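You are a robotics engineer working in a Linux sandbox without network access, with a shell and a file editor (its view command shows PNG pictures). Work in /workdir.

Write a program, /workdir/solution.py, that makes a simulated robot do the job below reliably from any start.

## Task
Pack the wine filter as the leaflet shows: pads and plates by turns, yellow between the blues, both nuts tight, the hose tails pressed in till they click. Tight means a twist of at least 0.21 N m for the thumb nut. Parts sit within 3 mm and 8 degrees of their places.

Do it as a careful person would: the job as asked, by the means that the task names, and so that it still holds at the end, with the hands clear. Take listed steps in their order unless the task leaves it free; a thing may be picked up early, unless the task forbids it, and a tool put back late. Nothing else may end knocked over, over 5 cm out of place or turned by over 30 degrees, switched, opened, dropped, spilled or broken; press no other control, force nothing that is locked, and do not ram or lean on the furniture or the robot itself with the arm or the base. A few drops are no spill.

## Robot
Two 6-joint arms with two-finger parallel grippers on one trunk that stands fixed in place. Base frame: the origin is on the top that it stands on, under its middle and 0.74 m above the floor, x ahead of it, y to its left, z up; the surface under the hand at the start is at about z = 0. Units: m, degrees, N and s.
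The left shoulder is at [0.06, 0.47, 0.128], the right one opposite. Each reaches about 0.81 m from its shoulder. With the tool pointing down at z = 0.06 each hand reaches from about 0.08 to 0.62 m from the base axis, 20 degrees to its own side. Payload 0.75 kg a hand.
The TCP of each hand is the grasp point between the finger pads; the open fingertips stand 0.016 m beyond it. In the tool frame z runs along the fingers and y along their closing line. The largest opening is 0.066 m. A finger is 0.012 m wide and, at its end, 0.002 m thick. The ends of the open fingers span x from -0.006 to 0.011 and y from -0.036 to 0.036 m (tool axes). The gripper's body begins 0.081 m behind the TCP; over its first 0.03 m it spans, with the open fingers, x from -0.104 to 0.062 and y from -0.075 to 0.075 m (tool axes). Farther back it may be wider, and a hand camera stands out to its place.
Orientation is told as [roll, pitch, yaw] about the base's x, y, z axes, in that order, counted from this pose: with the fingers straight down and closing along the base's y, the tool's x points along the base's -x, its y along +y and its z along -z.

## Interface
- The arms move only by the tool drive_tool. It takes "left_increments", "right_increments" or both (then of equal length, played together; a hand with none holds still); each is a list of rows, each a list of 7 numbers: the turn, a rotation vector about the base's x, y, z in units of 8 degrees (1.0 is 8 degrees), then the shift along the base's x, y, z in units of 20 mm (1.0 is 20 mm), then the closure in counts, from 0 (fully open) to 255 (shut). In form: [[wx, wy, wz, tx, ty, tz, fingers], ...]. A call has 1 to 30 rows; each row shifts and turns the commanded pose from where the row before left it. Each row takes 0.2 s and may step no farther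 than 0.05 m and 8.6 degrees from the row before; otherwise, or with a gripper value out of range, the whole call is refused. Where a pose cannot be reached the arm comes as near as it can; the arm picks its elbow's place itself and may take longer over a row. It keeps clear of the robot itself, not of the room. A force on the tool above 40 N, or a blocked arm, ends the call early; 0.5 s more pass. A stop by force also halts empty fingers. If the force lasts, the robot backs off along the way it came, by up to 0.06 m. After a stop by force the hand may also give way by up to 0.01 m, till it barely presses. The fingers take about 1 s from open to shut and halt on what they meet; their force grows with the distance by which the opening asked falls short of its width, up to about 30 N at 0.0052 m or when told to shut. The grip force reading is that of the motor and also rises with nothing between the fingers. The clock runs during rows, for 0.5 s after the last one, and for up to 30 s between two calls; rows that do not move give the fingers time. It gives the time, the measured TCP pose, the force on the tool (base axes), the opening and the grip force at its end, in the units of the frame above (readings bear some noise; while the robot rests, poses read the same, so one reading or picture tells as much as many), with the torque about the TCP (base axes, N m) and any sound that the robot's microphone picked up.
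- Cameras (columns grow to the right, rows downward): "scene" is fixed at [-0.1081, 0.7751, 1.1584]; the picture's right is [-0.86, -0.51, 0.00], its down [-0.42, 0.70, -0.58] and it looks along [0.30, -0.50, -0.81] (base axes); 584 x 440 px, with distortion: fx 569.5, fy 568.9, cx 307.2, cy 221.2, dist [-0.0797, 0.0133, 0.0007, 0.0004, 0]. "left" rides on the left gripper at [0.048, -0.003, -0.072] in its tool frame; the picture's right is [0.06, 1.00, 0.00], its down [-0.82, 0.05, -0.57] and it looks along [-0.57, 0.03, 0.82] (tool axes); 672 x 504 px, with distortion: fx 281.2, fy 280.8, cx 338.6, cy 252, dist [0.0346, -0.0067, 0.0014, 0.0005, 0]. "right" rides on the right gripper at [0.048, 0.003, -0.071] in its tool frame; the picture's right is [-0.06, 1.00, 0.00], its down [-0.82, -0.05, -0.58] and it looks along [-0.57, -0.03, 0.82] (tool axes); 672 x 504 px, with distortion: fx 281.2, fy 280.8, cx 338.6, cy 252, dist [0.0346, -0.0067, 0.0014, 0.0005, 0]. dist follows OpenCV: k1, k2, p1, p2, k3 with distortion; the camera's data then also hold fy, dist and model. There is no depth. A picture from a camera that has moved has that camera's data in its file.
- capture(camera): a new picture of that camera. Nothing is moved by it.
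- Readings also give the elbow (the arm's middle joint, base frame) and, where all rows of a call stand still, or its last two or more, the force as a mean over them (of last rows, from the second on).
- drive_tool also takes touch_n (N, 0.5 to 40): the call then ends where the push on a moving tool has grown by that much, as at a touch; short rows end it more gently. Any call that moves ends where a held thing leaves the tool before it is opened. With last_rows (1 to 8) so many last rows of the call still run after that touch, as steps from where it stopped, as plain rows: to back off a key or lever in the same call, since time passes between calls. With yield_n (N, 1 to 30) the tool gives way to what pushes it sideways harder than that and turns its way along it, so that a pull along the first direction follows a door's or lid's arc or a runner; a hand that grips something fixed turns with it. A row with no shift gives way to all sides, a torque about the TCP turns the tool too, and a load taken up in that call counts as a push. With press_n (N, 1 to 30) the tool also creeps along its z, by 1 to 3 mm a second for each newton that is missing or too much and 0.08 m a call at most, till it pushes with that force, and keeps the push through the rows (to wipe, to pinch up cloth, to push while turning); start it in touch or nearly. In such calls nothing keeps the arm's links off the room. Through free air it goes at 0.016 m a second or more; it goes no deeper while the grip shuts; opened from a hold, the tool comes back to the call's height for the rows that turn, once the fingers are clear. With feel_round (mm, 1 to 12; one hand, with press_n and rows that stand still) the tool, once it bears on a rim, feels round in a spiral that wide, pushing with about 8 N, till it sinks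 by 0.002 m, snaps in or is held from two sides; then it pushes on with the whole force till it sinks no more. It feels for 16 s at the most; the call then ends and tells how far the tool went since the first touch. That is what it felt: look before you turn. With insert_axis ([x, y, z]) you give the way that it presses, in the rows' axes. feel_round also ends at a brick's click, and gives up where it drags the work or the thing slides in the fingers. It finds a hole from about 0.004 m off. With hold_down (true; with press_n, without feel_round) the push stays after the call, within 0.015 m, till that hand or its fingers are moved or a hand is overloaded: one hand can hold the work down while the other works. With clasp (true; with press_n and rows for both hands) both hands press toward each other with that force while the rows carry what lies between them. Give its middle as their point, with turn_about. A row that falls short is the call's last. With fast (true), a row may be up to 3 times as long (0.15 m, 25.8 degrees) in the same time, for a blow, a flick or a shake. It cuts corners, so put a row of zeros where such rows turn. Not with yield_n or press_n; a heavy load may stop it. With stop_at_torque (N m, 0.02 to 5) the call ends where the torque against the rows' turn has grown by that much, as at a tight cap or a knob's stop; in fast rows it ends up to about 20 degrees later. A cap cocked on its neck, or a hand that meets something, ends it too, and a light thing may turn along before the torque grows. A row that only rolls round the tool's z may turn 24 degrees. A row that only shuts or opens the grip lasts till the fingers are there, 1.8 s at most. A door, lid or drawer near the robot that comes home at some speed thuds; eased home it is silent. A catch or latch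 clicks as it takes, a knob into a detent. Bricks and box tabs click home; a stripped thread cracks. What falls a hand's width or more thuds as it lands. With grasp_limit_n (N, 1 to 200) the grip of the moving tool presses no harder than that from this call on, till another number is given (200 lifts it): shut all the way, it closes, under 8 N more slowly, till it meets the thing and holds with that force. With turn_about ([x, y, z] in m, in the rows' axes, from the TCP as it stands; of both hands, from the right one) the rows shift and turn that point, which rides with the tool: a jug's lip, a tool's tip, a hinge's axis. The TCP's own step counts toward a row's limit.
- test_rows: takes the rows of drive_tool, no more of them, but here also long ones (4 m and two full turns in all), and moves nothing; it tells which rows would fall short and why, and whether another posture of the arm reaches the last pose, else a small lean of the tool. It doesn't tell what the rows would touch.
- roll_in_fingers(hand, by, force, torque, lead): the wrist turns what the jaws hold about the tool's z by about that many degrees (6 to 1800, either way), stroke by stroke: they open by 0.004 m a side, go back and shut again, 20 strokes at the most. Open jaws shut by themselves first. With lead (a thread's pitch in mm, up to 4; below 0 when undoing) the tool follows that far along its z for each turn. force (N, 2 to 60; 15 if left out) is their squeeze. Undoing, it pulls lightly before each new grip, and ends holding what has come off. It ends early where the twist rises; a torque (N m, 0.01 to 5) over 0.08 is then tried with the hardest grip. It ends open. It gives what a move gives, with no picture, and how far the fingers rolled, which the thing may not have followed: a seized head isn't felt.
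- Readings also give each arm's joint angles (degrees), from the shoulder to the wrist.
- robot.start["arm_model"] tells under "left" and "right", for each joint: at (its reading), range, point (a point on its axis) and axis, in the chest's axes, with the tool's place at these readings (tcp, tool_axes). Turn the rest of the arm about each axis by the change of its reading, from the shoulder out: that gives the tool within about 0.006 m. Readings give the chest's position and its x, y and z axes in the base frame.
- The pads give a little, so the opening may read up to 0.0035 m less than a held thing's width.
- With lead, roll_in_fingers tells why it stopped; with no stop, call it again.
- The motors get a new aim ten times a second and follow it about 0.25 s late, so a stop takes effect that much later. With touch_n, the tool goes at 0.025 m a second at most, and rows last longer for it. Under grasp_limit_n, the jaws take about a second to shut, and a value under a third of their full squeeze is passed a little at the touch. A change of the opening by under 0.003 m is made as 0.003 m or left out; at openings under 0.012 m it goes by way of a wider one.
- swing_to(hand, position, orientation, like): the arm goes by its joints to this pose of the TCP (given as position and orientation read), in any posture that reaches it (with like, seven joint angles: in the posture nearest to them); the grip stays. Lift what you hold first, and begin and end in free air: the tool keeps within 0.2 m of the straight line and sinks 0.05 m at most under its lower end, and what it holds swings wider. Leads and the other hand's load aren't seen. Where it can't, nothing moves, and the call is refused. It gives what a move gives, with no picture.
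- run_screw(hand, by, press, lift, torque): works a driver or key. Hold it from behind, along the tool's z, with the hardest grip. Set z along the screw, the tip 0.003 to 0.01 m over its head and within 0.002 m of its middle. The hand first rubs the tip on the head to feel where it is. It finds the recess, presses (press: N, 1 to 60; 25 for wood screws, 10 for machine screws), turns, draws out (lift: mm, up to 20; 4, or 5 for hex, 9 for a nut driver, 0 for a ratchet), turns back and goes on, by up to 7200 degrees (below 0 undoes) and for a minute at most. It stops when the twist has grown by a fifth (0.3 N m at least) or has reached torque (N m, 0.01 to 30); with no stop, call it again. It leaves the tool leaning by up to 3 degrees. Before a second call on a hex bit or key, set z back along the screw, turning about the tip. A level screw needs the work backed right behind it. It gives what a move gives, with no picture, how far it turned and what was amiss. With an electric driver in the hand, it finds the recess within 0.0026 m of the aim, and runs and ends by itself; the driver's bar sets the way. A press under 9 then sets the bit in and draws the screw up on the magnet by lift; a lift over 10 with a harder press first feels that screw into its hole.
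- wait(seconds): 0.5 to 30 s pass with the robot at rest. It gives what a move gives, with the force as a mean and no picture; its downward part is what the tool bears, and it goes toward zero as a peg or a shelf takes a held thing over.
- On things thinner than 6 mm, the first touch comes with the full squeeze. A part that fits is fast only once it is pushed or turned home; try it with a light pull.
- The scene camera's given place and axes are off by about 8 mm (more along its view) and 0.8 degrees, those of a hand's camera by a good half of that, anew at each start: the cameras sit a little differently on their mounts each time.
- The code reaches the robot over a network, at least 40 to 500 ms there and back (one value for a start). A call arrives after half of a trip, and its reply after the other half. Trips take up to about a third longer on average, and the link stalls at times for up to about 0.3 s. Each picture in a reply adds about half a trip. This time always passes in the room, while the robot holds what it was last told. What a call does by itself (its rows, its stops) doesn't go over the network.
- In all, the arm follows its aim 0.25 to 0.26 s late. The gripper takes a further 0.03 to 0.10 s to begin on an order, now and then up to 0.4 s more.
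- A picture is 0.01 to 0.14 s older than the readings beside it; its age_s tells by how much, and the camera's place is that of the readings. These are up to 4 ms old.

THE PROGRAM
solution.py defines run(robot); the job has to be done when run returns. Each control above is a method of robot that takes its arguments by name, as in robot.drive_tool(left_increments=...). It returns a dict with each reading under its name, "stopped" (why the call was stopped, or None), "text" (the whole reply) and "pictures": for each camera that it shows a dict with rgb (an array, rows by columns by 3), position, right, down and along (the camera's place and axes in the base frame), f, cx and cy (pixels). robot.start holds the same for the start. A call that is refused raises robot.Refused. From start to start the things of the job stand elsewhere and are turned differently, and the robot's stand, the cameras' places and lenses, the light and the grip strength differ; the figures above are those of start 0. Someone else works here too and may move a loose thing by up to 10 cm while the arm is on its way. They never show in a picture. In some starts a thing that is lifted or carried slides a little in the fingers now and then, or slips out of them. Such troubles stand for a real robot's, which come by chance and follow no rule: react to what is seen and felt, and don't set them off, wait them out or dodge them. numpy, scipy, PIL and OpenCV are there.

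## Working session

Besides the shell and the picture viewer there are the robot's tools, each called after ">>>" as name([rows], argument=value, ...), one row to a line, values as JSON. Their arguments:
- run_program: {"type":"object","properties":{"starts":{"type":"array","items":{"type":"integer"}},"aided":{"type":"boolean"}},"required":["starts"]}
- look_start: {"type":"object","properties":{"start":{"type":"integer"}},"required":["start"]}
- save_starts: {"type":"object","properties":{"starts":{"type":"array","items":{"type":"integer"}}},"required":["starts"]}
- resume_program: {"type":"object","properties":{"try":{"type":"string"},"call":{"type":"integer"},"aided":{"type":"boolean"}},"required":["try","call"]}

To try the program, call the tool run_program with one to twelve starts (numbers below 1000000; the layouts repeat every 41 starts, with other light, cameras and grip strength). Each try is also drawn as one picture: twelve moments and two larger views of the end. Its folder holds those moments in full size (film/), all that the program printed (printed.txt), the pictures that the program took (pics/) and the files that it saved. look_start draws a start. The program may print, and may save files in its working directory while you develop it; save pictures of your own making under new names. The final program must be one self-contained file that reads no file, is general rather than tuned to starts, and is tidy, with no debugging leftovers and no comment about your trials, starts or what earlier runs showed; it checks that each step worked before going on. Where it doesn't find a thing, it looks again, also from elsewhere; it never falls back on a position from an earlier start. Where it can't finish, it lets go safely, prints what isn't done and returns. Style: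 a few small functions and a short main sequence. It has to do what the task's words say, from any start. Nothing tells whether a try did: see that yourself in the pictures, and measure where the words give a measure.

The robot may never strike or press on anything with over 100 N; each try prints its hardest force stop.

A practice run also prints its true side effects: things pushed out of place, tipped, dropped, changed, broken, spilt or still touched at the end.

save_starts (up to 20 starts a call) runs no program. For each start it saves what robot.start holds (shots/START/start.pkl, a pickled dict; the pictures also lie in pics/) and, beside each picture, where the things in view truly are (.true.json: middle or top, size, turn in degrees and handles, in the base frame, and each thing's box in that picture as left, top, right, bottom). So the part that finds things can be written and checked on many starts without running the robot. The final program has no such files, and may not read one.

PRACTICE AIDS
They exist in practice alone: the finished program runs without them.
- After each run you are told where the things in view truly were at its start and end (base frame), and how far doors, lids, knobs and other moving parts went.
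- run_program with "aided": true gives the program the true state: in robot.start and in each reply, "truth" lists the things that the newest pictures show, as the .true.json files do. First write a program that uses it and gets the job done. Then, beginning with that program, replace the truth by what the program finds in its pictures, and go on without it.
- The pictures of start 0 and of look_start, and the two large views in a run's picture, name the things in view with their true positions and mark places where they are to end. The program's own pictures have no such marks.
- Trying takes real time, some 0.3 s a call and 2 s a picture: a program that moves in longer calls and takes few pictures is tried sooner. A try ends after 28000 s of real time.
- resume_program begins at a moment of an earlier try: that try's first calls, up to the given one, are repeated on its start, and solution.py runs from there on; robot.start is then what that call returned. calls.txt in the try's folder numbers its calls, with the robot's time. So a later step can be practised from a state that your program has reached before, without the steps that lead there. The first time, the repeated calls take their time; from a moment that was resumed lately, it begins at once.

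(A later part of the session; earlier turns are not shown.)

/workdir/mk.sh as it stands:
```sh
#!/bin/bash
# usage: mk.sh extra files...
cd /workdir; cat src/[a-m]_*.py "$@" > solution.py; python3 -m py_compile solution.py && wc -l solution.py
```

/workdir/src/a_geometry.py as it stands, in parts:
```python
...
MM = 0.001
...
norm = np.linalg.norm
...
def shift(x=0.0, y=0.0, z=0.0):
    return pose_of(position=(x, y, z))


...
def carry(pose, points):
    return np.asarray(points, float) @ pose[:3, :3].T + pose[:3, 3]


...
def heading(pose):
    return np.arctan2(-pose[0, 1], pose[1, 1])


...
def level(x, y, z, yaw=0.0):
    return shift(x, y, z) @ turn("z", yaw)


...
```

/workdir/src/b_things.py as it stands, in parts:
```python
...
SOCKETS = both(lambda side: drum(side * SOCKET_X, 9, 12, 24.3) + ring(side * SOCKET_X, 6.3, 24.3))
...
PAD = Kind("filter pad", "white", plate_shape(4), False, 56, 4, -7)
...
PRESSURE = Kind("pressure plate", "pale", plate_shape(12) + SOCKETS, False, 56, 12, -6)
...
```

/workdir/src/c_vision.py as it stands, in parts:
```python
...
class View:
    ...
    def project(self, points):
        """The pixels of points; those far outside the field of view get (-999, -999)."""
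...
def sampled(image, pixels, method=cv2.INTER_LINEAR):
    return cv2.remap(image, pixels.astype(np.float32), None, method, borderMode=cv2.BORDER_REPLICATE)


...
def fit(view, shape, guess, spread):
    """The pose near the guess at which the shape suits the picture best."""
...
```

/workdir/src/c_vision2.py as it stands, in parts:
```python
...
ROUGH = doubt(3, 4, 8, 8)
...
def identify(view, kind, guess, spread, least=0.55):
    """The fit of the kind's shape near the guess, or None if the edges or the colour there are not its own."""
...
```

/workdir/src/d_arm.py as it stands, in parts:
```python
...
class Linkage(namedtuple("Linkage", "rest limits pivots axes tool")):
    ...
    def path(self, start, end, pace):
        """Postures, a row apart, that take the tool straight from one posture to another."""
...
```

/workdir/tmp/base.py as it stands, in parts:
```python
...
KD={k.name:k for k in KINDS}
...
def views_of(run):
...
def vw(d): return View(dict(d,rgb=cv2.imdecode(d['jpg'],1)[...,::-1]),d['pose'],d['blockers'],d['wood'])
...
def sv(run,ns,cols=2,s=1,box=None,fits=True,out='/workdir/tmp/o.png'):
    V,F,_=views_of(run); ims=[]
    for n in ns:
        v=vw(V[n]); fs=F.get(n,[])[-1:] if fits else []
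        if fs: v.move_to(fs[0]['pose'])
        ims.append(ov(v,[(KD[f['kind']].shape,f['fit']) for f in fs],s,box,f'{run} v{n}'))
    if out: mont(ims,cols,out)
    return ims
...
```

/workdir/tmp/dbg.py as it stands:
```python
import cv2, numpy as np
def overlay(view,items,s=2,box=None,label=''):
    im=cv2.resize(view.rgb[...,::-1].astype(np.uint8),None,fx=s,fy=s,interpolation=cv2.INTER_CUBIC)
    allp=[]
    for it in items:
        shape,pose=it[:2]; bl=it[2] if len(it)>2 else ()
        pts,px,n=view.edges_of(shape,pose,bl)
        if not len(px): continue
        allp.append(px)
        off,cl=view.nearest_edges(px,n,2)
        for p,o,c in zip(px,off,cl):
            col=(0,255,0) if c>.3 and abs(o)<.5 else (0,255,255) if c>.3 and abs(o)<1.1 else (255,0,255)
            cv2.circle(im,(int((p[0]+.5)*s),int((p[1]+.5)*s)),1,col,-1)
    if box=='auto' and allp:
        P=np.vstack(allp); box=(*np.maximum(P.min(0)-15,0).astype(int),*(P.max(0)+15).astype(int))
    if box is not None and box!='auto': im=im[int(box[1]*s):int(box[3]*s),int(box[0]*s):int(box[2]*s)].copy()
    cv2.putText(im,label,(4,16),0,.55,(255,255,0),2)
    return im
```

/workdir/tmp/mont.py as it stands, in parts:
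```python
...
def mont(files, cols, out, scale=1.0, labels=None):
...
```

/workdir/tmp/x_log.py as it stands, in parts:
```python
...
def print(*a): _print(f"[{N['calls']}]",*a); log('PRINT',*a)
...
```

View /workdir/tmp/o.png

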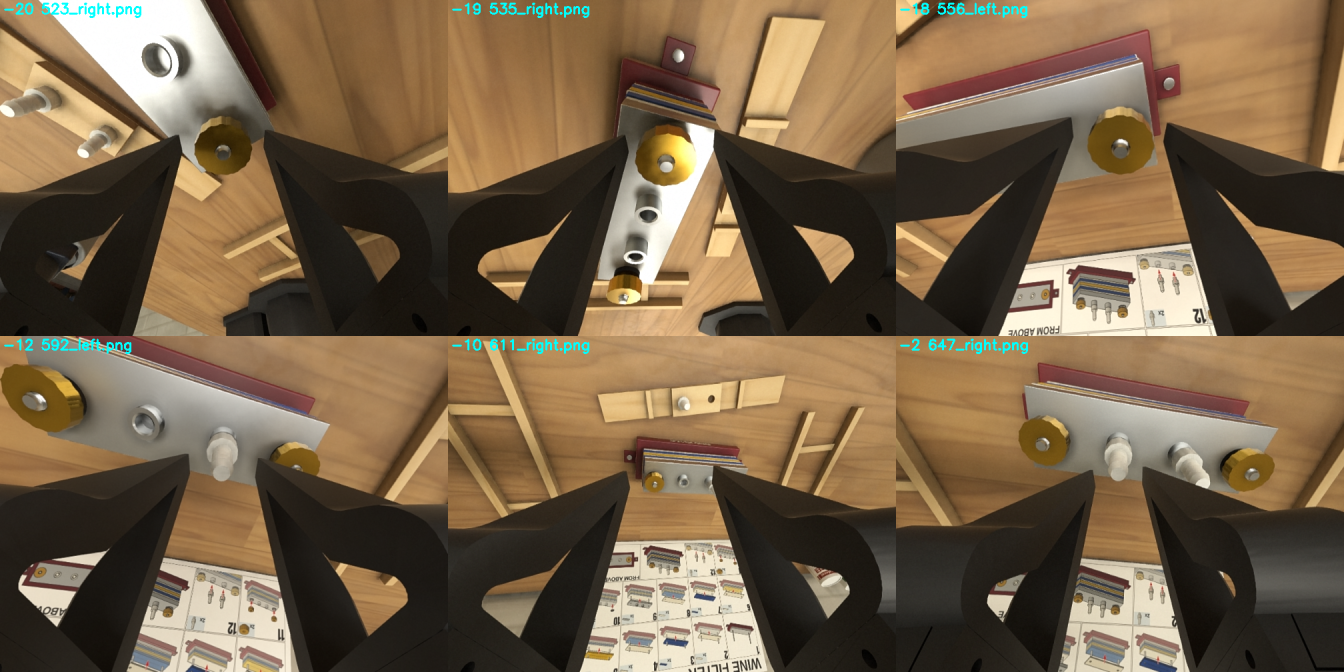

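```bash
cd /workdir && ./mk.sh tmp/x_log.py
```

```text
1179 solution.py
```

>>> run_program(starts=[55,64,35])

```text
start 55: the program ran to its end; ended at 1252 s after 720 calls; force stops 1, the hardest at 44 N; side effects: none; picture: runs/034_start55/film.png
truly, at the start (base frame, m): filter pad middle [0.275, 0.301, 0.018], turned -75.0 degrees; blue filter plate middle [0.121, -0.246, 0.02], turned -93.0 degrees; filter pad middle [0.359, 0.324, 0.018], turned -75.0 degrees; yellow filter plate middle [0.294, -0.256, 0.02], turned -93.0 degrees; filter pad middle [0.443, 0.347, 0.018], turned -75.0 degrees; blue filter plate middle [0.208, -0.251, 0.02], turned -93.0 degrees; filter pad middle [0.527, 0.37, 0.018], turned -75.0 degrees; pressure plate middle [0.381, -0.261, 0.028], turned -93.0 degrees; thick washer middle [0.244, 0.098, 0.018], turned -100.0 degrees; thick washer middle [0.219, -0.052, 0.018], turned -100.0 degrees; thumb nut middle [0.276, 0.165, 0.016], turned -123.0 degrees; hose tail middle [0.235, 0.047, 0.033], turned -100.0 degrees; thumb nut middle [0.209, -0.109, 0.016], turned -100.0 degrees; hose tail middle [0.227, -0.001, 0.033], turned -100.0 degrees; fittings block middle [0.231, 0.023, 0.01], turned -100.0 degrees; pad rest middle [0.401, 0.336, 0.008], turned -75.0 degrees
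truly, at the end (base frame, m): filter pad middle [0.324, 0.017, 0.032], turned -90.0 degrees; blue filter plate middle [0.323, 0.016, 0.038], turned -90.0 degrees; filter pad middle [0.325, 0.016, 0.044], turned -90.0 degrees; yellow filter plate middle [0.325, 0.017, 0.05], turned -89.0 degrees; filter pad middle [0.325, 0.016, 0.056], turned -89.0 degrees; blue filter plate middle [0.324, 0.016, 0.062], turned -89.0 degrees; filter pad middle [0.324, 0.017, 0.068], turned -89.0 degrees; pressure plate middle [0.325, 0.016, 0.082], turned -89.0 degrees; thick washer middle [0.323, 0.088, 0.084], turned -103.0 degrees; thumb nut middle [0.323, 0.088, 0.094], turned -165.0 degrees; hose tail middle [0.324, 0.04, 0.107], turned -103.0 degrees; thumb nut middle [0.325, -0.056, 0.094], turned -104.0 degrees; hose tail middle [0.325, -0.008, 0.107], turned -100.0 degrees; plate rest middle [0.251, -0.254, 0.008], turned -93.0 degrees; pad rest middle [0.401, 0.336, 0.008], turned -75.0 degrees; fittings block middle [0.232, 0.021, 0.01], turned -100.0 degrees
[309] thumb nut: it does not sit in the fingers
[341] thumb nut: it does not sit in the fingers
[388] thumb nut: it does not sit in the fingers
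[401] thumb nut: the hand did not get down to it
[624] thumb nut: tight at 0.34 N m
[646] thumb nut: tight at 0.35 N m
[718] The filter is packed.

start 64: the program ran to its end; ended at 1289 s after 668 calls; force stops 0; side effects: none; picture: runs/034_start64/film.png
truly, at the start (base frame, m): filter pad middle [0.089, 0.252, 0.018], turned -80.0 degrees; blue filter plate middle [0.261, -0.251, 0.02], turned -77.0 degrees; filter pad middle [0.175, 0.266, 0.018], turned -80.0 degrees; yellow filter plate middle [0.43, -0.212, 0.02], turned -77.0 degrees; filter pad middle [0.261, 0.281, 0.018], turned -80.0 degrees; blue filter plate middle [0.345, -0.231, 0.02], turned -77.0 degrees; filter pad middle [0.346, 0.295, 0.018], turned -80.0 degrees; pressure plate middle [0.503, -0.126, 0.027], turned -71.0 degrees; thick washer middle [0.115, 0.061, 0.018], turned -54.0 degrees; thick washer middle [0.204, -0.061, 0.018], turned -54.0 degrees; thumb nut middle [0.08, 0.108, 0.016], turned -54.0 degrees; hose tail middle [0.145, 0.019, 0.033], turned -54.0 degrees; thumb nut middle [0.239, -0.108, 0.016], turned -54.0 degrees; hose tail middle [0.174, -0.02, 0.033], turned -54.0 degrees; plate rest middle [0.388, -0.222, 0.008], turned -77.0 degrees; pad rest middle [0.218, 0.273, 0.008], turned -80.0 degrees
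truly, at the end (base frame, m): filter pad middle [0.291, 0.018, 0.044], turned -78.0 degrees; blue filter plate middle [0.292, 0.018, 0.038], turned -78.0 degrees; filter pad middle [0.291, 0.017, 0.032], turned 101.0 degrees; yellow filter plate middle [0.292, 0.018, 0.05], turned -79.0 degrees; filter pad middle [0.292, 0.017, 0.056], turned 102.0 degrees; blue filter plate middle [0.291, 0.018, 0.062], turned -78.0 degrees; filter pad middle [0.291, 0.017, 0.068], turned 102.0 degrees; pressure plate middle [0.291, 0.018, 0.082], turned -78.0 degrees; thick washer middle [0.306, -0.053, 0.084], turned -53.0 degrees; thumb nut middle [0.306, -0.053, 0.094], turned -43.0 degrees; hose tail middle [0.286, 0.041, 0.107], turned -54.0 degrees; thumb nut middle [0.277, 0.088, 0.094], turned -13.0 degrees; hose tail middle [0.295, -0.006, 0.107], turned -72.0 degrees; pad rest middle [0.218, 0.273, 0.008], turned -80.0 degrees; plate rest middle [0.389, -0.221, 0.008], turned -77.0 degrees; stabiliser tub middle [0.529, 0.643, 0.04], turned -66.0 degrees
[219] pressure plate: the hand did not get down to it
[234] pressure plate: the hand did not get down to it
[249] pressure plate: the hand did not get down to it
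[555] thumb nut: tight at 0.37 N m
[575] thumb nut: tight at 0.35 N m
[666] The filter is packed.

start 35: the program ran to its end; ended at 1316 s after 708 calls; force stops 0; side effects: none; picture: runs/034_start35/film.png
truly, at the start (base frame, m): filter pad middle [0.108, 0.263, 0.018], turned -93.0 degrees; blue filter plate middle [0.328, -0.365, 0.02], turned -83.0 degrees; filter pad middle [0.195, 0.258, 0.018], turned -93.0 degrees; yellow filter plate middle [0.501, -0.345, 0.02], turned -83.0 degrees; filter pad middle [0.281, 0.253, 0.018], turned -93.0 degrees; blue filter plate middle [0.414, -0.355, 0.02], turned -83.0 degrees; filter pad middle [0.368, 0.247, 0.018], turned -93.0 degrees; pressure plate middle [0.587, -0.335, 0.028], turned -83.0 degrees; thick washer middle [0.244, 0.042, 0.018], turned -77.0 degrees; thick washer middle [0.278, -0.106, 0.018], turned -77.0 degrees; thumb nut middle [0.231, 0.099, 0.016], turned -77.0 degrees; hose tail middle [0.256, -0.009, 0.033], turned -77.0 degrees; thumb nut middle [0.291, -0.163, 0.016], turned -77.0 degrees; hose tail middle [0.266, -0.055, 0.033], turned -77.0 degrees; fittings block middle [0.261, -0.032, 0.01], turned -77.0 degrees; pad rest middle [0.238, 0.255, 0.008], turned -93.0 degrees
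truly, at the end (base frame, m): filter pad middle [0.366, -0.035, 0.032], turned 98.0 degrees; blue filter plate middle [0.367, -0.034, 0.038], turned -82.0 degrees; filter pad middle [0.366, -0.036, 0.044], turned -82.0 degrees; yellow filter plate middle [0.367, -0.034, 0.05], turned -83.0 degrees; filter pad middle [0.366, -0.035, 0.056], turned -82.0 degrees; blue filter plate middle [0.368, -0.034, 0.062], turned -82.0 degrees; filter pad middle [0.366, -0.035, 0.068], turned -82.0 degrees; pressure plate middle [0.367, -0.035, 0.082], turned -82.0 degrees; thick washer middle [0.357, 0.037, 0.084], turned -73.0 degrees; thumb nut middle [0.357, 0.036, 0.094], turned -56.0 degrees; hose tail middle [0.364, -0.011, 0.107], turned -123.0 degrees; thumb nut middle [0.377, -0.106, 0.094], turned -49.0 degrees; hose tail middle [0.37, -0.059, 0.107], turned -74.0 degrees; pad rest middle [0.238, 0.255, 0.008], turned -93.0 degrees; plate rest middle [0.457, -0.35, 0.008], turned -83.0 degrees; fittings block middle [0.26, -0.035, 0.01], turned -77.0 degrees
[318] pressure plate: no pressure plate is to be seen
[604] thumb nut: tight at 0.35 N m
[623] thumb nut: tight at 0.37 N m
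[706] The filter is packed.
```

```bash
cd /workdir && sed -n '/STEP 7/,/STEP 8/p' runs/034_start35/log.txt | cut -c1-140 | head -50; grep errors runs/034_start35/log.txt
```

```text
 224    412 STEP 7 put_on pressure plate 0 real 318
 229    424   v59 search plate (581.4 -337.5 18.1 h97 t0.7) d [0.6 -0.3 -0.5 | -7.6 0.5 7.1] s0.67 n296
 235    439   v62 search plate (583.6 -337.9 16.6 h96 t1.0) d [-0.2 -1.0 -1.2 | -2.4 0.1 5.6] s0.73 n310
 241    452   v65 search plate (583.7 -338.1 16.6 h96 t1.2) d [-0.2 -1.2 -1.1 | -2.3 -0.1 5.6] s0.72 n310
 265    502   v76 search plate (584.5 -337.6 15.9 h96 t1.4) d [0.1 -1.4 -1.1 | -1.5 0.4 4.9] s0.73 n273
 271    515   v79 search plate (584.3 -337.6 16.2 h96 t1.6) d [0.2 -1.5 -1.0 | -1.7 0.4 5.2] s0.72 n309
 299    575   v92 search plate (583.4 -337.2 15.9 h96 t1.0) d [0.0 -1.0 -1.2 | -2.6 0.8 4.9] s0.72 n320
 303    583   v94 search plate (583.5 -337.9 16.9 h97 t1.0) d [0.1 -1.0 -1.0 | -2.5 0.1 5.9] s0.71 n303
 318    614 PRINT pressure plate: no pressure plate is to be seen
 320    618 STEP 7 put_on pressure plate 0 real 474
 325    628   v103 search plate (582.2 -337.4 17.7 h97 t0.8) d [0.8 -0.1 -0.3 | -6.8 0.6 6.7] s0.68 n302
 331    643   v106 search plate (583.3 -337.7 17.1 h97 t0.8) d [0.0 -0.8 -0.9 | -2.7 0.3 6.1] s0.74 n314
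 337    657   v109 search plate (583.9 -338.2 16.4 h96 t1.3) d [-0.3 -1.3 -1.2 | -2.1 -0.2 5.4] s0.72 n308
 339    660   v110 search plate (583.4 -338.4 16.8 h96 t0.4) d [0.4 0.9 0.2 | -0.5 -0.2 0.4] s0.72 n308
 339    660   plan right lean 0 x 2 (583.4 -338.4 16.8 h-84 t0.0) (364.6 -35.9 97.4 h-82 t0.0)
 343    670   v111 pick plate (583.7 -337.8 16.5 h-84 t0.2) d [0.1 0.2 -0.1 | 0.3 0.6 -0.4] s0.86 n260
 345    672   v112 pick plate (583.7 -338.1 16.3 h-84 t0.2) d [-0.1 -0.2 0.0 | -0.0 -0.2 -0.2] s0.82 n249
 349    677   shut 55.7 [-5.6 -1.5  0.6]
 349    677   picked [-0.1 0.1 -0.4 | 0.3 0.7 -1.3]
 352    684   v113 in_hand plate (3.1 0.2 8.9 h-0 t179.8) d [-0.1 0.0 0.1 | 0.3 -0.5 0.2] s0.72 n211
 352    684   v113 in_hand plate (3.1 0.2 8.9 h-0 t179.8) d [-0.1 0.0 0.1 | 0.3 -0.5 0.2] s0.72 n211
 360    698   wiggled [-0.3 0.4 -0.1 | -0.1 -1.1 -0.4] [-2.4 -1.7 -0.9]
 361    698   v114 in_hand plate (3.2 0.1 8.9 h-0 t179.4) d [-0.1 0.4 0.0 | 0.1 -0.0 -0.0] s0.76 n220
 361    698   v114 in_hand plate (3.2 0.2 8.9 h-0 t179.4) d [-0.1 0.4 0.0 | 0.1 -0.0 -0.0] s0.75 n220
 365    703   v115 sighted plate (364.8 -36.3 69.9 h97 t0.2) d [0.1 -0.2 -0.2 | 0.2 -0.4 -0.1] s0.74 n226
 365    703 STEP 8 put_on thick washer 72 real 536
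  15     30   errors left [ 0.25 -0.22  0.01 -0.87 -0.15  0.68 -0.1  -0.22 -0.04] [ 1.14 -0.66  0.11] (-2.1 0.3 0.0 h-0 t0.0) filter (364.6 -35.9 0.0 h98 t0.0)
  30     61   errors right [ 0.02  0.07 -0.26  0.8  -1.69  1.42  0.1  -0.11  0.09] [ 1.06  0.16 -0.07] (-6.9 -0.4 0.0 h-1 t0.0) filter (364.6 -35.9 0.0 h98 t0.0)
```

```bash
cd /workdir && sed -n '/STEP 7/,/STEP 8/p' runs/034_start64/log.txt | cut -c1-140 | head -50; echo; sed -n '/STEP 10/,/STEP 11/p' runs/034_start55/log.txt | cut -c1-140 | head -80
```

```text
 202    407 STEP 7 put_on pressure plate 0 real 314
 209    426   v58 search plate (512.5 -124.6 14.3 h110 t9.1) d [-8.4 -3.5 -10.3 | -4.5 3.4 3.3] s0.84 n372
 211    431   v59 search plate (512.1 -123.6 15.8 h109 t9.0) d [0.0 0.2 -0.2 | -0.4 1.0 1.5] s0.89 n378
 211    431   plan right lean 8 x 4 (512.1 -123.6 15.8 h-71 t9.0) (298.3 19.3 97.4 h-78 t0.0)
 214    439   v60 pick plate (513.4 -124.2 16.5 h-71 t9.6) d [-0.5 -0.2 -0.1 | 1.3 -0.6 0.7] s0.88 n270
 216    441   v61 pick plate (513.0 -124.9 16.5 h-71 t9.5) d [0.1 0.1 -0.1 | -0.5 -0.7 0.0] s0.88 n269
 219    445   UNSETTLED [0.6 -0.4 0.2 | 0.3 1.0 7.4] [ 0.2 -0.7 19.8]
 219    445 PRINT pressure plate: the hand did not get down to it
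 223    455   v62 search plate (512.3 -123.2 15.5 h110 t8.9) d [-8.5 -2.7 -2.9 | -1.7 -1.2 4.5] s0.88 n377
 225    457   v63 search plate (512.3 -123.5 15.6 h110 t9.0) d [-0.2 0.0 -0.0 | -0.0 -0.3 0.0] s0.89 n381
 225    457   plan right lean 8 x 4 (512.3 -123.5 15.6 h-70 t9.0) (298.3 19.3 97.4 h-78 t0.0)
 228    465   v64 pick plate (513.6 -124.0 16.7 h-71 t9.5) d [-0.5 -0.0 -0.1 | 1.3 -0.5 1.1] s0.90 n274
 230    467   v65 pick plate (513.0 -124.5 16.3 h-71 t9.5) d [0.0 -0.0 -0.2 | -0.6 -0.5 -0.4] s0.89 n273
 234    472   UNSETTLED [0.1 -0.1 0.2 | 0.4 -0.8 7.3] [-0.8 -2.3 21.5]
 234    472 PRINT pressure plate: the hand did not get down to it
 238    482   v66 search plate (512.7 -122.8 15.4 h110 t8.8) d [-8.4 -2.7 -2.8 | -1.3 -0.8 4.4] s0.88 n375
 240    485   v67 search plate (512.4 -123.2 15.4 h110 t9.0) d [-0.2 0.0 -0.1 | -0.2 -0.4 0.1] s0.88 n375
 240    485   plan right lean 8 x 4 (512.4 -123.2 15.4 h-70 t9.0) (298.3 19.3 97.4 h-78 t0.0)
 243    493   v68 pick plate (513.8 -123.8 16.5 h-71 t9.5) d [-0.5 -0.1 -0.2 | 1.4 -0.6 1.1] s0.87 n270
 245    494   v69 pick plate (513.3 -124.3 16.4 h-71 t9.5) d [0.0 0.0 -0.1 | -0.5 -0.5 -0.1] s0.87 n268
 249    500   UNSETTLED [0.4 -0.5 0.2 | 1.4 0.7 7.2] [-14.4 -11.8  18.3]
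 249    500 PRINT pressure plate: the hand did not get down to it
 253    510   v70 search plate (512.9 -122.8 15.3 h110 t8.7) d [-8.3 -2.6 -2.7 | -4.1 2.2 4.3] s0.89 n381
 255    512   v71 search plate (512.6 -122.8 15.7 h110 t9.0) d [-0.3 -0.0 -0.2 | -0.3 -0.0 0.4] s0.89 n380
 255    512   plan right lean 0 x 2 (512.6 -122.8 15.7 h-70 t9.0) (298.3 19.3 97.4 h-78 t0.0)
 258    520   v72 pick plate (514.3 -123.7 16.4 h-70 t9.6) d [-0.5 -0.2 -0.0 | 1.7 -1.0 0.7] s0.92 n279
 260    522   v73 pick plate (513.6 -124.0 16.6 h-71 t9.5) d [0.1 0.2 -0.2 | -0.8 -0.3 0.3] s0.88 n270
 263    526   UNSETTLED [0.2 -0.4 -0.0 | 0.7 -1.0 6.3] [ 6.4  4.9 16.8]
 264    528   shut 55.7 [ 0.4  1.4 14.6]
 264    528   picked [0.4 0.0 0.2 | 0.1 0.7 6.1]
 267    533   v74 in_hand plate (2.8 0.2 16.3 h0 t179.7) d [-0.2 0.2 0.0 | 0.2 -0.5 0.2] s0.84 n252
 267    533   v74 in_hand plate (2.8 0.2 16.3 h0 t179.7) d [-0.2 0.2 0.0 | 0.2 -0.5 0.2] s0.84 n252
 271    544   wiggled [-0.1 -0.0 -0.0 | -0.4 -1.1 1.5] [ 0.9  1.4 -2.2]
 272    544   v75 in_hand plate (2.9 0.2 16.2 h0 t179.8) d [-0.0 -0.1 -0.0 | 0.0 -0.0 -0.1] s0.84 n252
 272    544   v75 in_hand plate (2.9 0.2 16.2 h0 t179.8) d [-0.0 -0.1 -0.0 | 0.0 -0.0 -0.1] s0.84 n251
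 276    550   v76 sighted plate (298.2 19.3 69.7 h102 t0.5) d [-0.2 -0.5 0.2 | -0.1 0.0 -0.3] s0.86 n280
 276    550 STEP 8 put_on thick washer 72 real 414

 292    535 STEP 10 put_on thumb nut 72 real 423
 292    535   v69 search nut (285.8 175.0 5.8 h0 t3.3) d [-0.0 3.3 0.1 | 1.8 5.0 -5.2] s0.80 n80
 292    535   plan left lean -12 x -2 (286.2 175.0 5.8 h0 t0.0) (332.0 94.7 97.4 h0 t0.0)
 296    544   v75 pick nut (284.4 170.1 7.4 h0 t3.9) d [-1.3 3.7 0.0 | -1.8 -4.9 1.6] s0.79 n77
 298    546   v76 pick nut (284.4 169.7 7.3 h0 t5.1) d [-1.5 4.9 0.0 | -0.5 -0.6 -0.1] s0.80 n79
 304    553   shut 28.1 [-1.2  3.   8.1]
 304    553   picked [-0.3 -0.0 0.9 | 1.9 1.6 0.6]
 307    557   v77 in_hand nut (4.2 1.1 14.9 h1 t168.1) d [-0.0 -0.0 0.0 | 0.8 -0.5 -3.6] s0.26 n19
 307    557   v77 in_hand nut (5.8 3.2 11.1 h1 t172.3) d [0.1 -4.3 -0.0 | 2.4 1.6 -7.4] s0.30 n25
 309    562 PRINT thumb nut: it does not sit in the fingers
 313    568   v78 search nut (285.6 171.3 3.6 h26 t41.9) d [1.4 42.4 28.8 | -4.4 -0.7 -7.4] s0.80 n81
 315    572   v79 search nut (285.2 170.1 5.1 h25 t40.9) d [0.8 -0.9 -0.8 | -0.5 -1.1 1.5] s0.82 n82
 315    572   plan left lean -72 x -10 (285.2 170.1 5.1 h12 t40.9) (332.0 94.7 97.4 h0 t0.0)
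 318    578   v80 pick nut (287.7 170.2 2.8 h12 t40.4) d [0.6 -0.3 -0.2 | 2.5 0.1 -2.3] s0.77 n77
 320    580   v81 pick nut (289.1 171.0 3.0 h12 t42.3) d [-1.0 1.7 0.1 | 1.4 0.8 0.2] s0.72 n56
 324    585   UNSETTLED [0.1 -0.3 0.1 | -0.4 0.1 1.8] [-7.9  7.5 15. ]
 325    586   shut 28.6 [-5.2  4.8 12.7]
 325    586   picked [-0.3 0.3 -0.4 | 0.8 1.5 1.6]
 328    592   v82 in_hand nut (6.2 2.2 15.3 h-0 t107.7) d [0.0 0.0 -0.0 | -1.3 0.7 0.5] s0.56 n33
 328    592   v82 in_hand nut (4.5 2.3 15.2 h-0 t115.8) d [0.0 -8.1 -0.0 | -3.0 0.8 0.4] s0.68 n40
 331    601   wiggled [0.1 -1.5 -0.7 | 0.5 -2.9 10.6] [-1.9  3.2 14.6]
 332    601   v83 in_hand nut (6.9 2.8 15.7 h-0 t115.7) d [-0.0 0.1 0.0 | 2.4 0.5 0.5] s0.50 n26
 332    601   v83 in_hand nut (3.1 2.6 18.8 h-0 t122.4) d [-0.1 -6.6 0.2 | -1.4 0.3 3.6] s0.63 n52
 338    613   wiggled [0.7 0.5 0.0 | -2.8 -0.6 -4.3] [-1.5 -0.8  3.5]
 339    613   v84 in_hand nut (2.8 2.6 18.3 h-0 t122.4) d [0.0 -0.1 -0.0 | -0.3 -0.0 -0.5] s0.29 n24
 339    613   v84 in_hand nut (2.6 2.6 18.6 h-0 t122.7) d [0.0 -0.3 -0.0 | -0.5 0.0 -0.3] s0.31 n25
 341    619 PRINT thumb nut: it does not sit in the fingers
 345    625   v85 search nut (291.5 172.3 2.2 h2 t31.9) d [-2.5 31.8 1.3 | -2.5 0.3 -8.8] s0.86 n86
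 347    630   v86 search nut (291.7 170.8 2.8 h-25 t30.8) d [-15.0 -2.4 -25.5 | 0.2 -1.5 0.6] s0.86 n85
 347    630   plan left lean -60 x -10 (291.7 170.8 2.8 h4 t30.8) (332.0 94.7 97.4 h0 t0.0)
 350    636   v87 pick nut (292.8 170.6 2.7 h4 t31.1) d [0.8 0.4 -0.2 | 1.1 -0.2 -0.2] s0.79 n79
 352    637   v88 pick nut (292.5 169.9 3.4 h4 t31.2) d [-0.8 -0.0 0.1 | -0.3 -0.7 0.7] s0.74 n74
 356    642   shut 28.6 [-2.3  2.7  3.6]
 356    642   picked [-0.2 -0.0 -0.4 | -0.3 1.8 0.6]
 359    647   v89 in_hand nut (4.3 2.0 17.3 h-0 t120.0) d [-0.0 0.0 0.1 | -1.5 0.2 2.2] s0.59 n25
 359    647   v89 in_hand nut (5.4 2.0 10.9 h-1 t124.3) d [0.2 -4.3 -0.3 | -0.4 0.1 -4.2] s0.50 n41
 368    661   wiggled [-0.1 -1.0 -0.4 | 1.2 -1.1 10.1] [-0.5  1.3  9.5]
 369    661   v90 in_hand nut (3.7 1.9 18.3 h-0 t120.0) d [-0.0 0.0 0.1 | -0.5 -0.2 1.1] s0.64 n28
 369    661   v90 in_hand nut (-0.9 1.8 2.3 h-0 t122.6) d [-0.1 -2.5 0.2 | -5.1 -0.2 -15.0] s0.62 n40
 376    673   wiggled [-0.1 -1.2 -0.7 | 0.6 -1.5 9.8] [-1.8  1.3 12.7]
 377    673   v91 in_hand nut (3.3 1.4 19.0 h-0 t120.1) d [-0.1 -0.0 0.1 | -0.4 -0.4 0.7] s0.66 n30
 377    673   v91 in_hand nut (2.8 1.3 19.3 h-0 t121.8) d [-0.1 -1.8 0.2 | -0.9 -0.6 0.9] s0.73 n42
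 379    680   wiggled [-0.2 -1.1 -0.5 | 0.9 -1.6 10.0] [-4.1  1.3 16.5]
 380    680   v92 in_hand nut (3.0 0.8 19.3 h-0 t122.2) d [0.0 -0.4 -0.0 | 0.2 -0.5 0.0] s0.90 n76
 380    680   v92 in_hand nut (2.9 0.8 19.3 h-0 t122.4) d [0.0 -0.6 -0.1 | 0.2 -0.4 0.1] s0.90 n76
 385    690   wiggled [0.5 -0.9 -0.4 | -1.2 -1.5 2.2] [-3.4  3.1 10.6]
 386    690   v93 in_hand nut (3.9 0.9 22.4 h-0 t122.1) d [0.0 0.1 -0.0 | 1.0 0.1 3.0] s0.21 n17
 386    690   v93 in_hand nut (-8.7 0.7 17.0 h-0 t127.8) d [0.1 -5.7 -0.1 | -11.7 -0.0 -2.3] s0.37 n37
 388    696 PRINT thumb nut: it does not sit in the fingers
 392    702   v94 search nut (296.0 171.6 6.9 h-0 t0.6) d [0.5 0.3 -0.0 | 0.0 1.6 -4.1] s0.78 n77
 394    705   v95 search nut (296.1 170.6 0.5 h-0 t5.2) d [1.0 4.6 0.0 | 0.1 -1.0 -6.4] s0.83 n82
 394    705   plan left lean -12 x -2 (296.8 170.4 0.5 h-45 t0.0) (332.0 94.7 97.4 h0 t0.0)
 397    710   v96 pick nut (296.0 169.2 0.3 h-45 t5.3) d [-0.4 5.3 -0.1 | -0.8 -1.2 -0.2] s0.78 n76
 399    712   v97 pick nut (295.4 168.7 1.0 h-45 t7.3) d [-0.3 7.3 -0.0 | -1.3 -0.5 0.8] s0.76 n74
 401    715   UNSETTLED [-0.5 -0.5 -0.4 | -0.1 -1.5 7.4] [-7.1  8.7 26.8]
 401    715 PRINT thumb nut: the hand did not get down to it
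 402    716   REPLY stopped in row 1 (left hand): the force on the tool passed its limit at 44 N (the readings are from after the stop); the
 405    722   v98 search nut (295.0 171.1 8.7 h-0 t0.4) d [0.4 0.1 -0.0 | 1.0 1.1 -2.3] s0.74 n72
 407    726   v99 search nut (295.2 170.2 0.7 h-0 t5.9) d [0.4 5.8 0.0 | 0.3 -0.8 -8.0] s0.82 n81
 407    726   plan left lean -36 x -6 (296.1 170.1 0.7 h0 t0.0) (332.0 94.7 97.4 h0 t0.0)
 410    731   v100 pick nut (296.3 168.9 -0.2 h-0 t7.7) d [0.7 7.6 -0.0 | 0.2 -1.2 -0.9] s0.78 n77
 412    733   v101 pick nut (295.3 168.8 1.4 h-0 t9.2) d [0.6 9.2 -0.0 | -2.0 -0.1 1.7] s0.74 n73
 417    740   shut 28.6 [-0.7 -1.2  3. ]
 417    740   picked [-0.4 -0.1 -0.4 | 0.2 1.4 1.8]
 420    744   v102 in_hand nut (3.6 0.0 19.7 h-0 t144.1) d [-0.1 -0.0 0.1 | -0.7 -1.4 1.2] s0.71 n53
 420    744   v102 in_hand nut (3.5 0.0 19.8 h-0 t144.3) d [-0.1 -0.2 0.1 | -0.8 -1.4 1.3] s0.71 n53
 425    754   wiggled [-0.3 -0.4 -0.1 | 2.2 -0.8 2.8] [-0.4  1.8  2.3]
 426    754   v103 in_hand nut (3.9 -0.1 19.1 h-0 t144.3) d [-0.0 -0.2 0.0 | 0.3 -0.1 -0.6] s0.66 n49
 426    754   v103 in_hand nut (3.6 -0.1 19.5 h-0 t145.1) d [-0.0 -1.0 0.0 | -0.0 -0.1 -0.2] s0.70 n52
 429    757   v104 sighted nut (332.2 93.7 94.1 h91 t0.2) d [0.1 -0.1 -0.0 | 0.3 -1.0 0.1] s0.76 n75
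 429    757 STEP 11 run_down thumb nut 72 real 603
```

```bash
cd /workdir && export OMP_NUM_THREADS=1 && cat > tmp/v34.py <<'E'
exec(open('tmp/base.py').read())
ims=sv('034_start35',[62,63],out=None)+sv('034_start64',[59,61],out=None)
mont(ims,2,'tmp/o.png')
sv('034_start55',[75,76,77,79,81,82,84,97,101],3,s=1.5,box=(190,80,490,300),out='tmp/o2.png')
E
python3 tmp/v34.py
```

```text
(no output)
```

View /workdir/tmp/o.png

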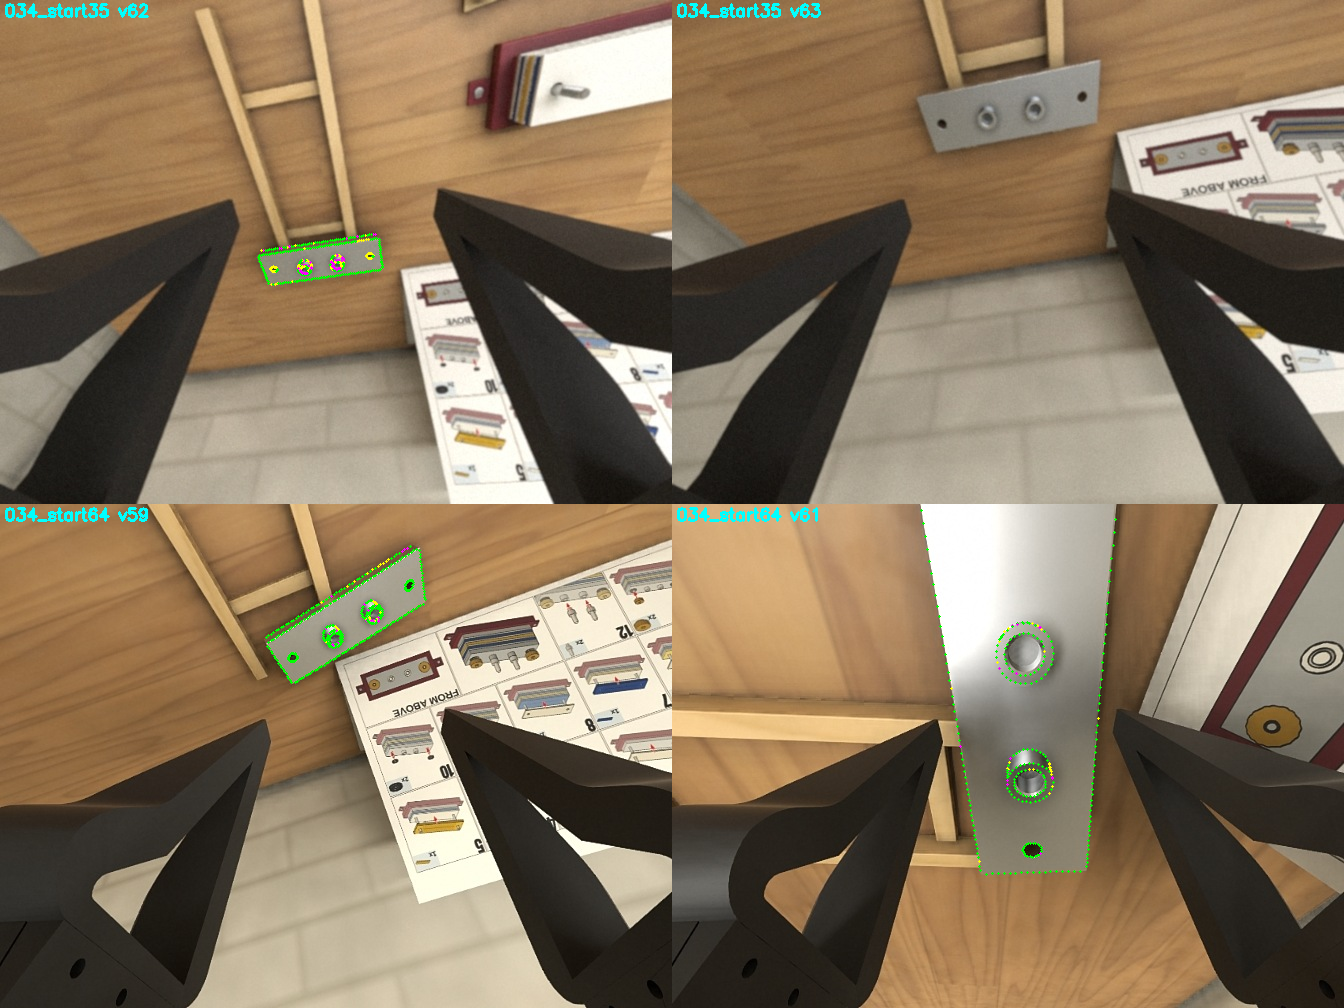

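View /workdir/tmp/o2.png

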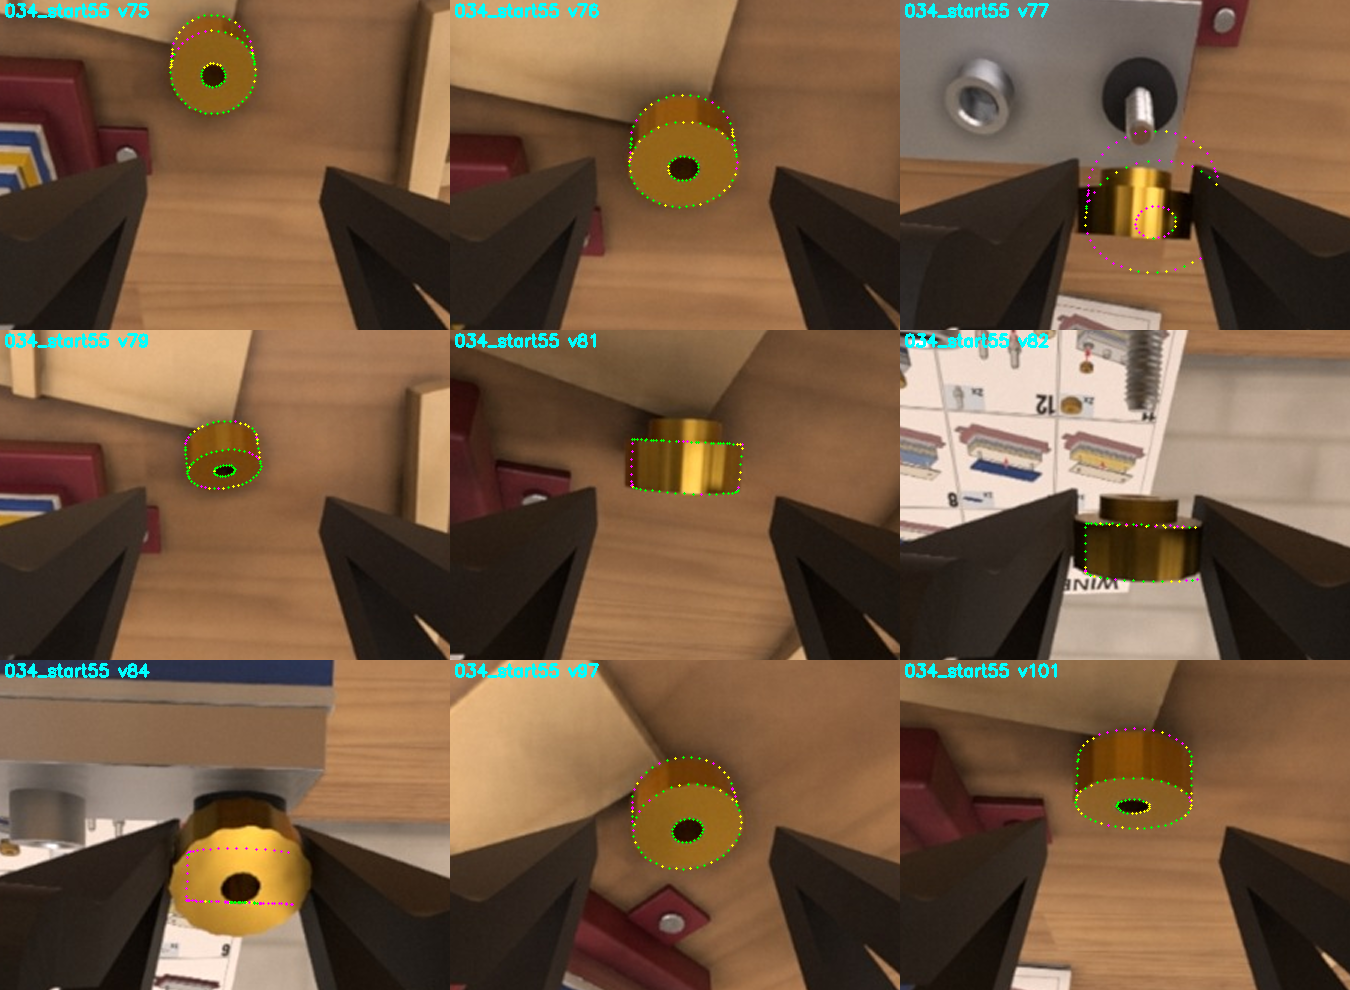

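```bash
cd /workdir && export OMP_NUM_THREADS=1 && cat > tmp/an35.py <<'E'
exec(open('tmp/base.py').read())
A=[];B=[];C=[];mins={}
for run in sorted(glob.glob('runs/02[58]_*')+glob.glob('runs/03[124]_*'))[int(sys.argv[1])::2]:
    run=os.path.basename(run); V,F,S=views_of(run)
    for n,fs in F.items():
        for f in fs:
            k=KD[f['kind']]
            mins.setdefault((f['kind'],f['who']),[]).append(f['support'])
            if f['who']=='search' and k is PAD:
                v=vw(V[n]); r=fit(v,PRESSURE.shape,f['fit']@shift(z=-8*MM),ROUGH); (A if f['fit'][1,3]>-.06 else C).append((round(r.support,2),round(f['support'],2),run,n))
            if f['who']=='search' and k is PRESSURE: B.append((round(f['support'],2),run,n))
p=lambda L:print(*[' '.join(map(str,x)) for x in L],sep='; ')
print('pressure fit on pads',len(A)); p(sorted(A)[-6:]); print('pad hits on right side'); p(sorted(C)); print('pressure',len(B)); p(sorted(B)[:8])
for k,v in sorted(mins.items()):
    if k[1]!='in_hand': print(k,len(v),np.sort(v)[:5])
E
(python3 tmp/an35.py 0 > tmp/a0.txt &  python3 tmp/an35.py 1 > tmp/a1.txt; wait); cat tmp/a0.txt; cat tmp/a1.txt
```

```text
pressure fit on pads 162
0.61 0.93 034_start35 40; 0.61 0.96 025_start19 28; 0.61 0.97 025_start22 43; 0.62 0.89 025_start28 14; 0.62 0.96 025_start16 53; 0.63 0.97 032_start44 17
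pad hits on right side

pressure 56
0.67 034_start35 59; 0.68 028_start34 21; 0.68 034_start35 103; 0.71 034_start35 94; 0.72 031_start14 67; 0.72 034_start35 65; 0.72 034_start35 79; 0.72 034_start35 92
('blue filter plate', 'pick') 132 [0.91 0.92 0.93 0.93 0.93]
('blue filter plate', 'search') 51 [0.7  0.71 0.71 0.74 0.76]
('blue filter plate', 'sighted') 60 [0.85 0.85 0.86 0.86 0.87]
('filter', 'calibrate') 240 [0.67 0.69 0.7  0.72 0.73]
('filter', 'search') 40 [0.74 0.74 0.74 0.76 0.78]
('filter pad', 'pick') 184 [0.95 0.95 0.95 0.95 0.96]
('filter pad', 'search') 162 [0.66 0.68 0.68 0.68 0.68]
('filter pad', 'sighted') 80 [0.87 0.87 0.87 0.88 0.88]
('hose tail', 'pick') 72 [0.77 0.77 0.77 0.78 0.79]
('hose tail', 'press_home') 45 [0.72 0.74 0.74 0.75 0.76]
('hose tail', 'search') 112 [0.66 0.66 0.67 0.68 0.68]
('hose tail', 'sighted') 31 [0.74 0.77 0.77 0.78 0.78]
('pressure plate', 'loose') 157 [0.43 0.43 0.43 0.44 0.46]
('pressure plate', 'pick') 58 [0.8  0.82 0.83 0.83 0.83]
('pressure plate', 'search') 56 [0.67 0.68 0.68 0.71 0.72]
('pressure plate', 'sighted') 20 [0.74 0.75 0.76 0.77 0.78]
('pressure plate', 'socket_seen') 31 [0.61 0.61 0.61 0.64 0.64]
('thick washer', 'pick') 111 [0.55 0.56 0.59 0.64 0.65]
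('thick washer', 'search') 131 [0.68 0.69 0.71 0.72 0.72]
('thick washer', 'sighted') 35 [0.62 0.64 0.65 0.66 0.66]
('thumb nut', 'grip_nut') 259 [0.58 0.58 0.59 0.6  0.61]
('thumb nut', 'pick') 98 [0.71 0.71 0.72 0.73 0.75]
('thumb nut', 'search') 76 [0.74 0.74 0.76 0.78 0.78]
('thumb nut', 'sighted') 32 [0.74 0.76 0.76 0.76 0.77]
('yellow filter plate', 'search') 31 [0.73 0.74 0.77 0.78 0.79]
pressure fit on pads 157
0.66 0.97 025_start17 15; 0.67 0.96 028_start902039 27; 0.67 0.97 028_start902039 55; 0.68 0.97 025_start17 28; 0.69 0.97 028_start902039 15; 0.7 0.97 028_start902039 41
pad hits on right side

pressure 39
0.7 025_start17 61; 0.7 028_start902039 34; 0.71 028_start33 34; 0.72 028_start41038 21; 0.74 025_start17 62; 0.74 025_start25 61; 0.74 028_start500235 65; 0.74 028_start500235 66
('blue filter plate', 'pick') 126 [0.89 0.9  0.9  0.9  0.91]
('blue filter plate', 'search') 48 [0.71 0.72 0.74 0.74 0.75]
('blue filter plate', 'sighted') 57 [0.77 0.8  0.81 0.82 0.83]
('filter', 'calibrate') 228 [0.66 0.67 0.67 0.68 0.68]
('filter', 'search') 38 [0.75 0.77 0.79 0.79 0.79]
('filter pad', 'pick') 176 [0.96 0.96 0.96 0.96 0.96]
('filter pad', 'search') 157 [0.66 0.68 0.68 0.69 0.69]
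('filter pad', 'sighted') 76 [0.88 0.89 0.89 0.89 0.89]
('hose tail', 'pick') 90 [0.75 0.77 0.78 0.78 0.78]
('hose tail', 'press_home') 44 [0.69 0.74 0.77 0.77 0.77]
('hose tail', 'search') 120 [0.66 0.67 0.67 0.68 0.68]
('hose tail', 'sighted') 33 [0.72 0.75 0.78 0.78 0.79]
('pressure plate', 'loose') 151 [0.44 0.45 0.45 0.45 0.46]
('pressure plate', 'pick') 50 [0.76 0.8  0.8  0.8  0.8 ]
('pressure plate', 'search') 39 [0.7  0.7  0.71 0.72 0.74]
('pressure plate', 'sighted') 19 [0.76 0.76 0.76 0.78 0.78]
('pressure plate', 'socket_seen') 33 [0.53 0.54 0.59 0.61 0.63]
('thick washer', 'pick') 94 [0.57 0.61 0.67 0.71 0.71]
('thick washer', 'search') 76 [0.7  0.71 0.71 0.71 0.73]
('thick washer', 'sighted') 36 [0.6  0.61 0.62 0.63 0.63]
('thumb nut', 'grip_nut') 286 [0.59 0.6  0.6  0.61 0.61]
('thumb nut', 'pick') 106 [0.42 0.43 0.44 0.69 0.71]
('thumb nut', 'search') 76 [0.74 0.76 0.76 0.76 0.77]
('thumb nut', 'sighted') 36 [0.66 0.75 0.75 0.76 0.76]
('yellow filter plate', 'search') 30 [0.7  0.7  0.74 0.77 0.77]
```

```bash
cd /workdir && export OMP_NUM_THREADS=1 && cat > tmp/an36.py <<'E'
exec(open('tmp/base.py').read())
A=[];B=[]
def m1(v,p):
    return np.median(norm(sampled(v.grain, v.project(carry(p@shift(z=-8*MM),SOCKETS.points))[None])[0],axis=1))
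for run in sorted(glob.glob('runs/02[58]_*')+glob.glob('runs/03[124]_*'))[int(sys.argv[1])::2]:
    run=os.path.basename(run); V,F,S=views_of(run)
    for n,fs in F.items():
        for f in fs:
            k=KD[f['kind']]
            if f['who']=='search' and k is PAD:
                v=vw(V[n]); A.append((round(float(m1(v,f['fit'])),2),round(f['support'],2),run,n))
            if f['who']=='search' and k is PRESSURE:
                v=vw(V[n]); g=level(*f['fit'][:2,3],11*MM,heading(f['fit'])); r=fit(v,PAD.shape,g,ROUGH)
                B.append((round(float(m1(v,r.pose)),2),round(r.support,2),bool(identify(v,PAD,g,ROUGH,.66)),run,n))
p=lambda L:print(*[' '.join(map(str,x)) for x in L],sep='; ')
print('pads',len(A)); p(sorted(A)[-8:]); print('pressure',len(B),sum(b[2] for b in B)); p(sorted(B)[:8])
E
(python3 tmp/an36.py 0 > tmp/a0.txt &  python3 tmp/an36.py 1 > tmp/a1.txt; wait); cat tmp/a0.txt; cat tmp/a1.txt; cat > tmp/an37.py <<'E'
exec(open('tmp/base.py').read())
V,F,S=views_of('034_start35')
for n in (60,63,66,77,80,93,95):
    r=fit(vw(V[n]),PRESSURE.shape,F[62][0]['fit'],ROUGH); print(n,r.support.round(2),r.count.round(),bool(identify(vw(V[n]),PRESSURE,F[62][0]['fit'],ROUGH,.6)))
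E
python3 tmp/an37.py
```

```text
pads 162
0.08 0.79 028_start14 14; 0.08 0.81 032_start44 14; 0.09 0.68 032_start46 14; 0.09 0.71 025_start19 14; 0.1 0.71 031_start45 14; 0.13 0.73 028_start20 14; 0.13 0.8 032_start44 44; 0.22 0.76 028_start4129 14
pressure 56 55
0.63 0.68 True 034_start35 92; 0.64 0.71 True 028_start14 21; 0.66 0.68 True 025_start28 31; 0.66 0.95 True 031_start43 72; 0.67 0.7 True 031_start14 67; 0.67 0.73 True 034_start35 106; 0.68 0.67 True 025_start11 34; 0.69 0.69 True 032_start14 67
pads 157
0.12 0.72 025_start7 14; 0.12 0.74 028_start41038 14; 0.13 0.69 025_start27 14; 0.13 0.69 028_start902039 14; 0.13 0.8 031_start44 45; 0.14 0.71 028_start902039 14; 0.15 0.78 025_start14 14; 0.16 0.75 028_start20532 14
pressure 39 38
0.62 0.94 True 031_start48 71; 0.64 0.93 True 028_start902039 61; 0.65 0.68 True 031_start44 70; 0.68 0.7 True 034_start55 21; 0.68 0.73 True 028_start500235 65; 0.69 0.95 True 032_start48 71; 0.7 0.69 True 028_start902039 34; 0.7 0.74 True 025_start7 21
60 0.69 295.0 True
63 0.71 301.0 True
66 0.71 303.0 True
77 0.67 277.0 True
80 0.7 290.0 True
93 0.68 278.0 True
95 0.7 284.0 True
```

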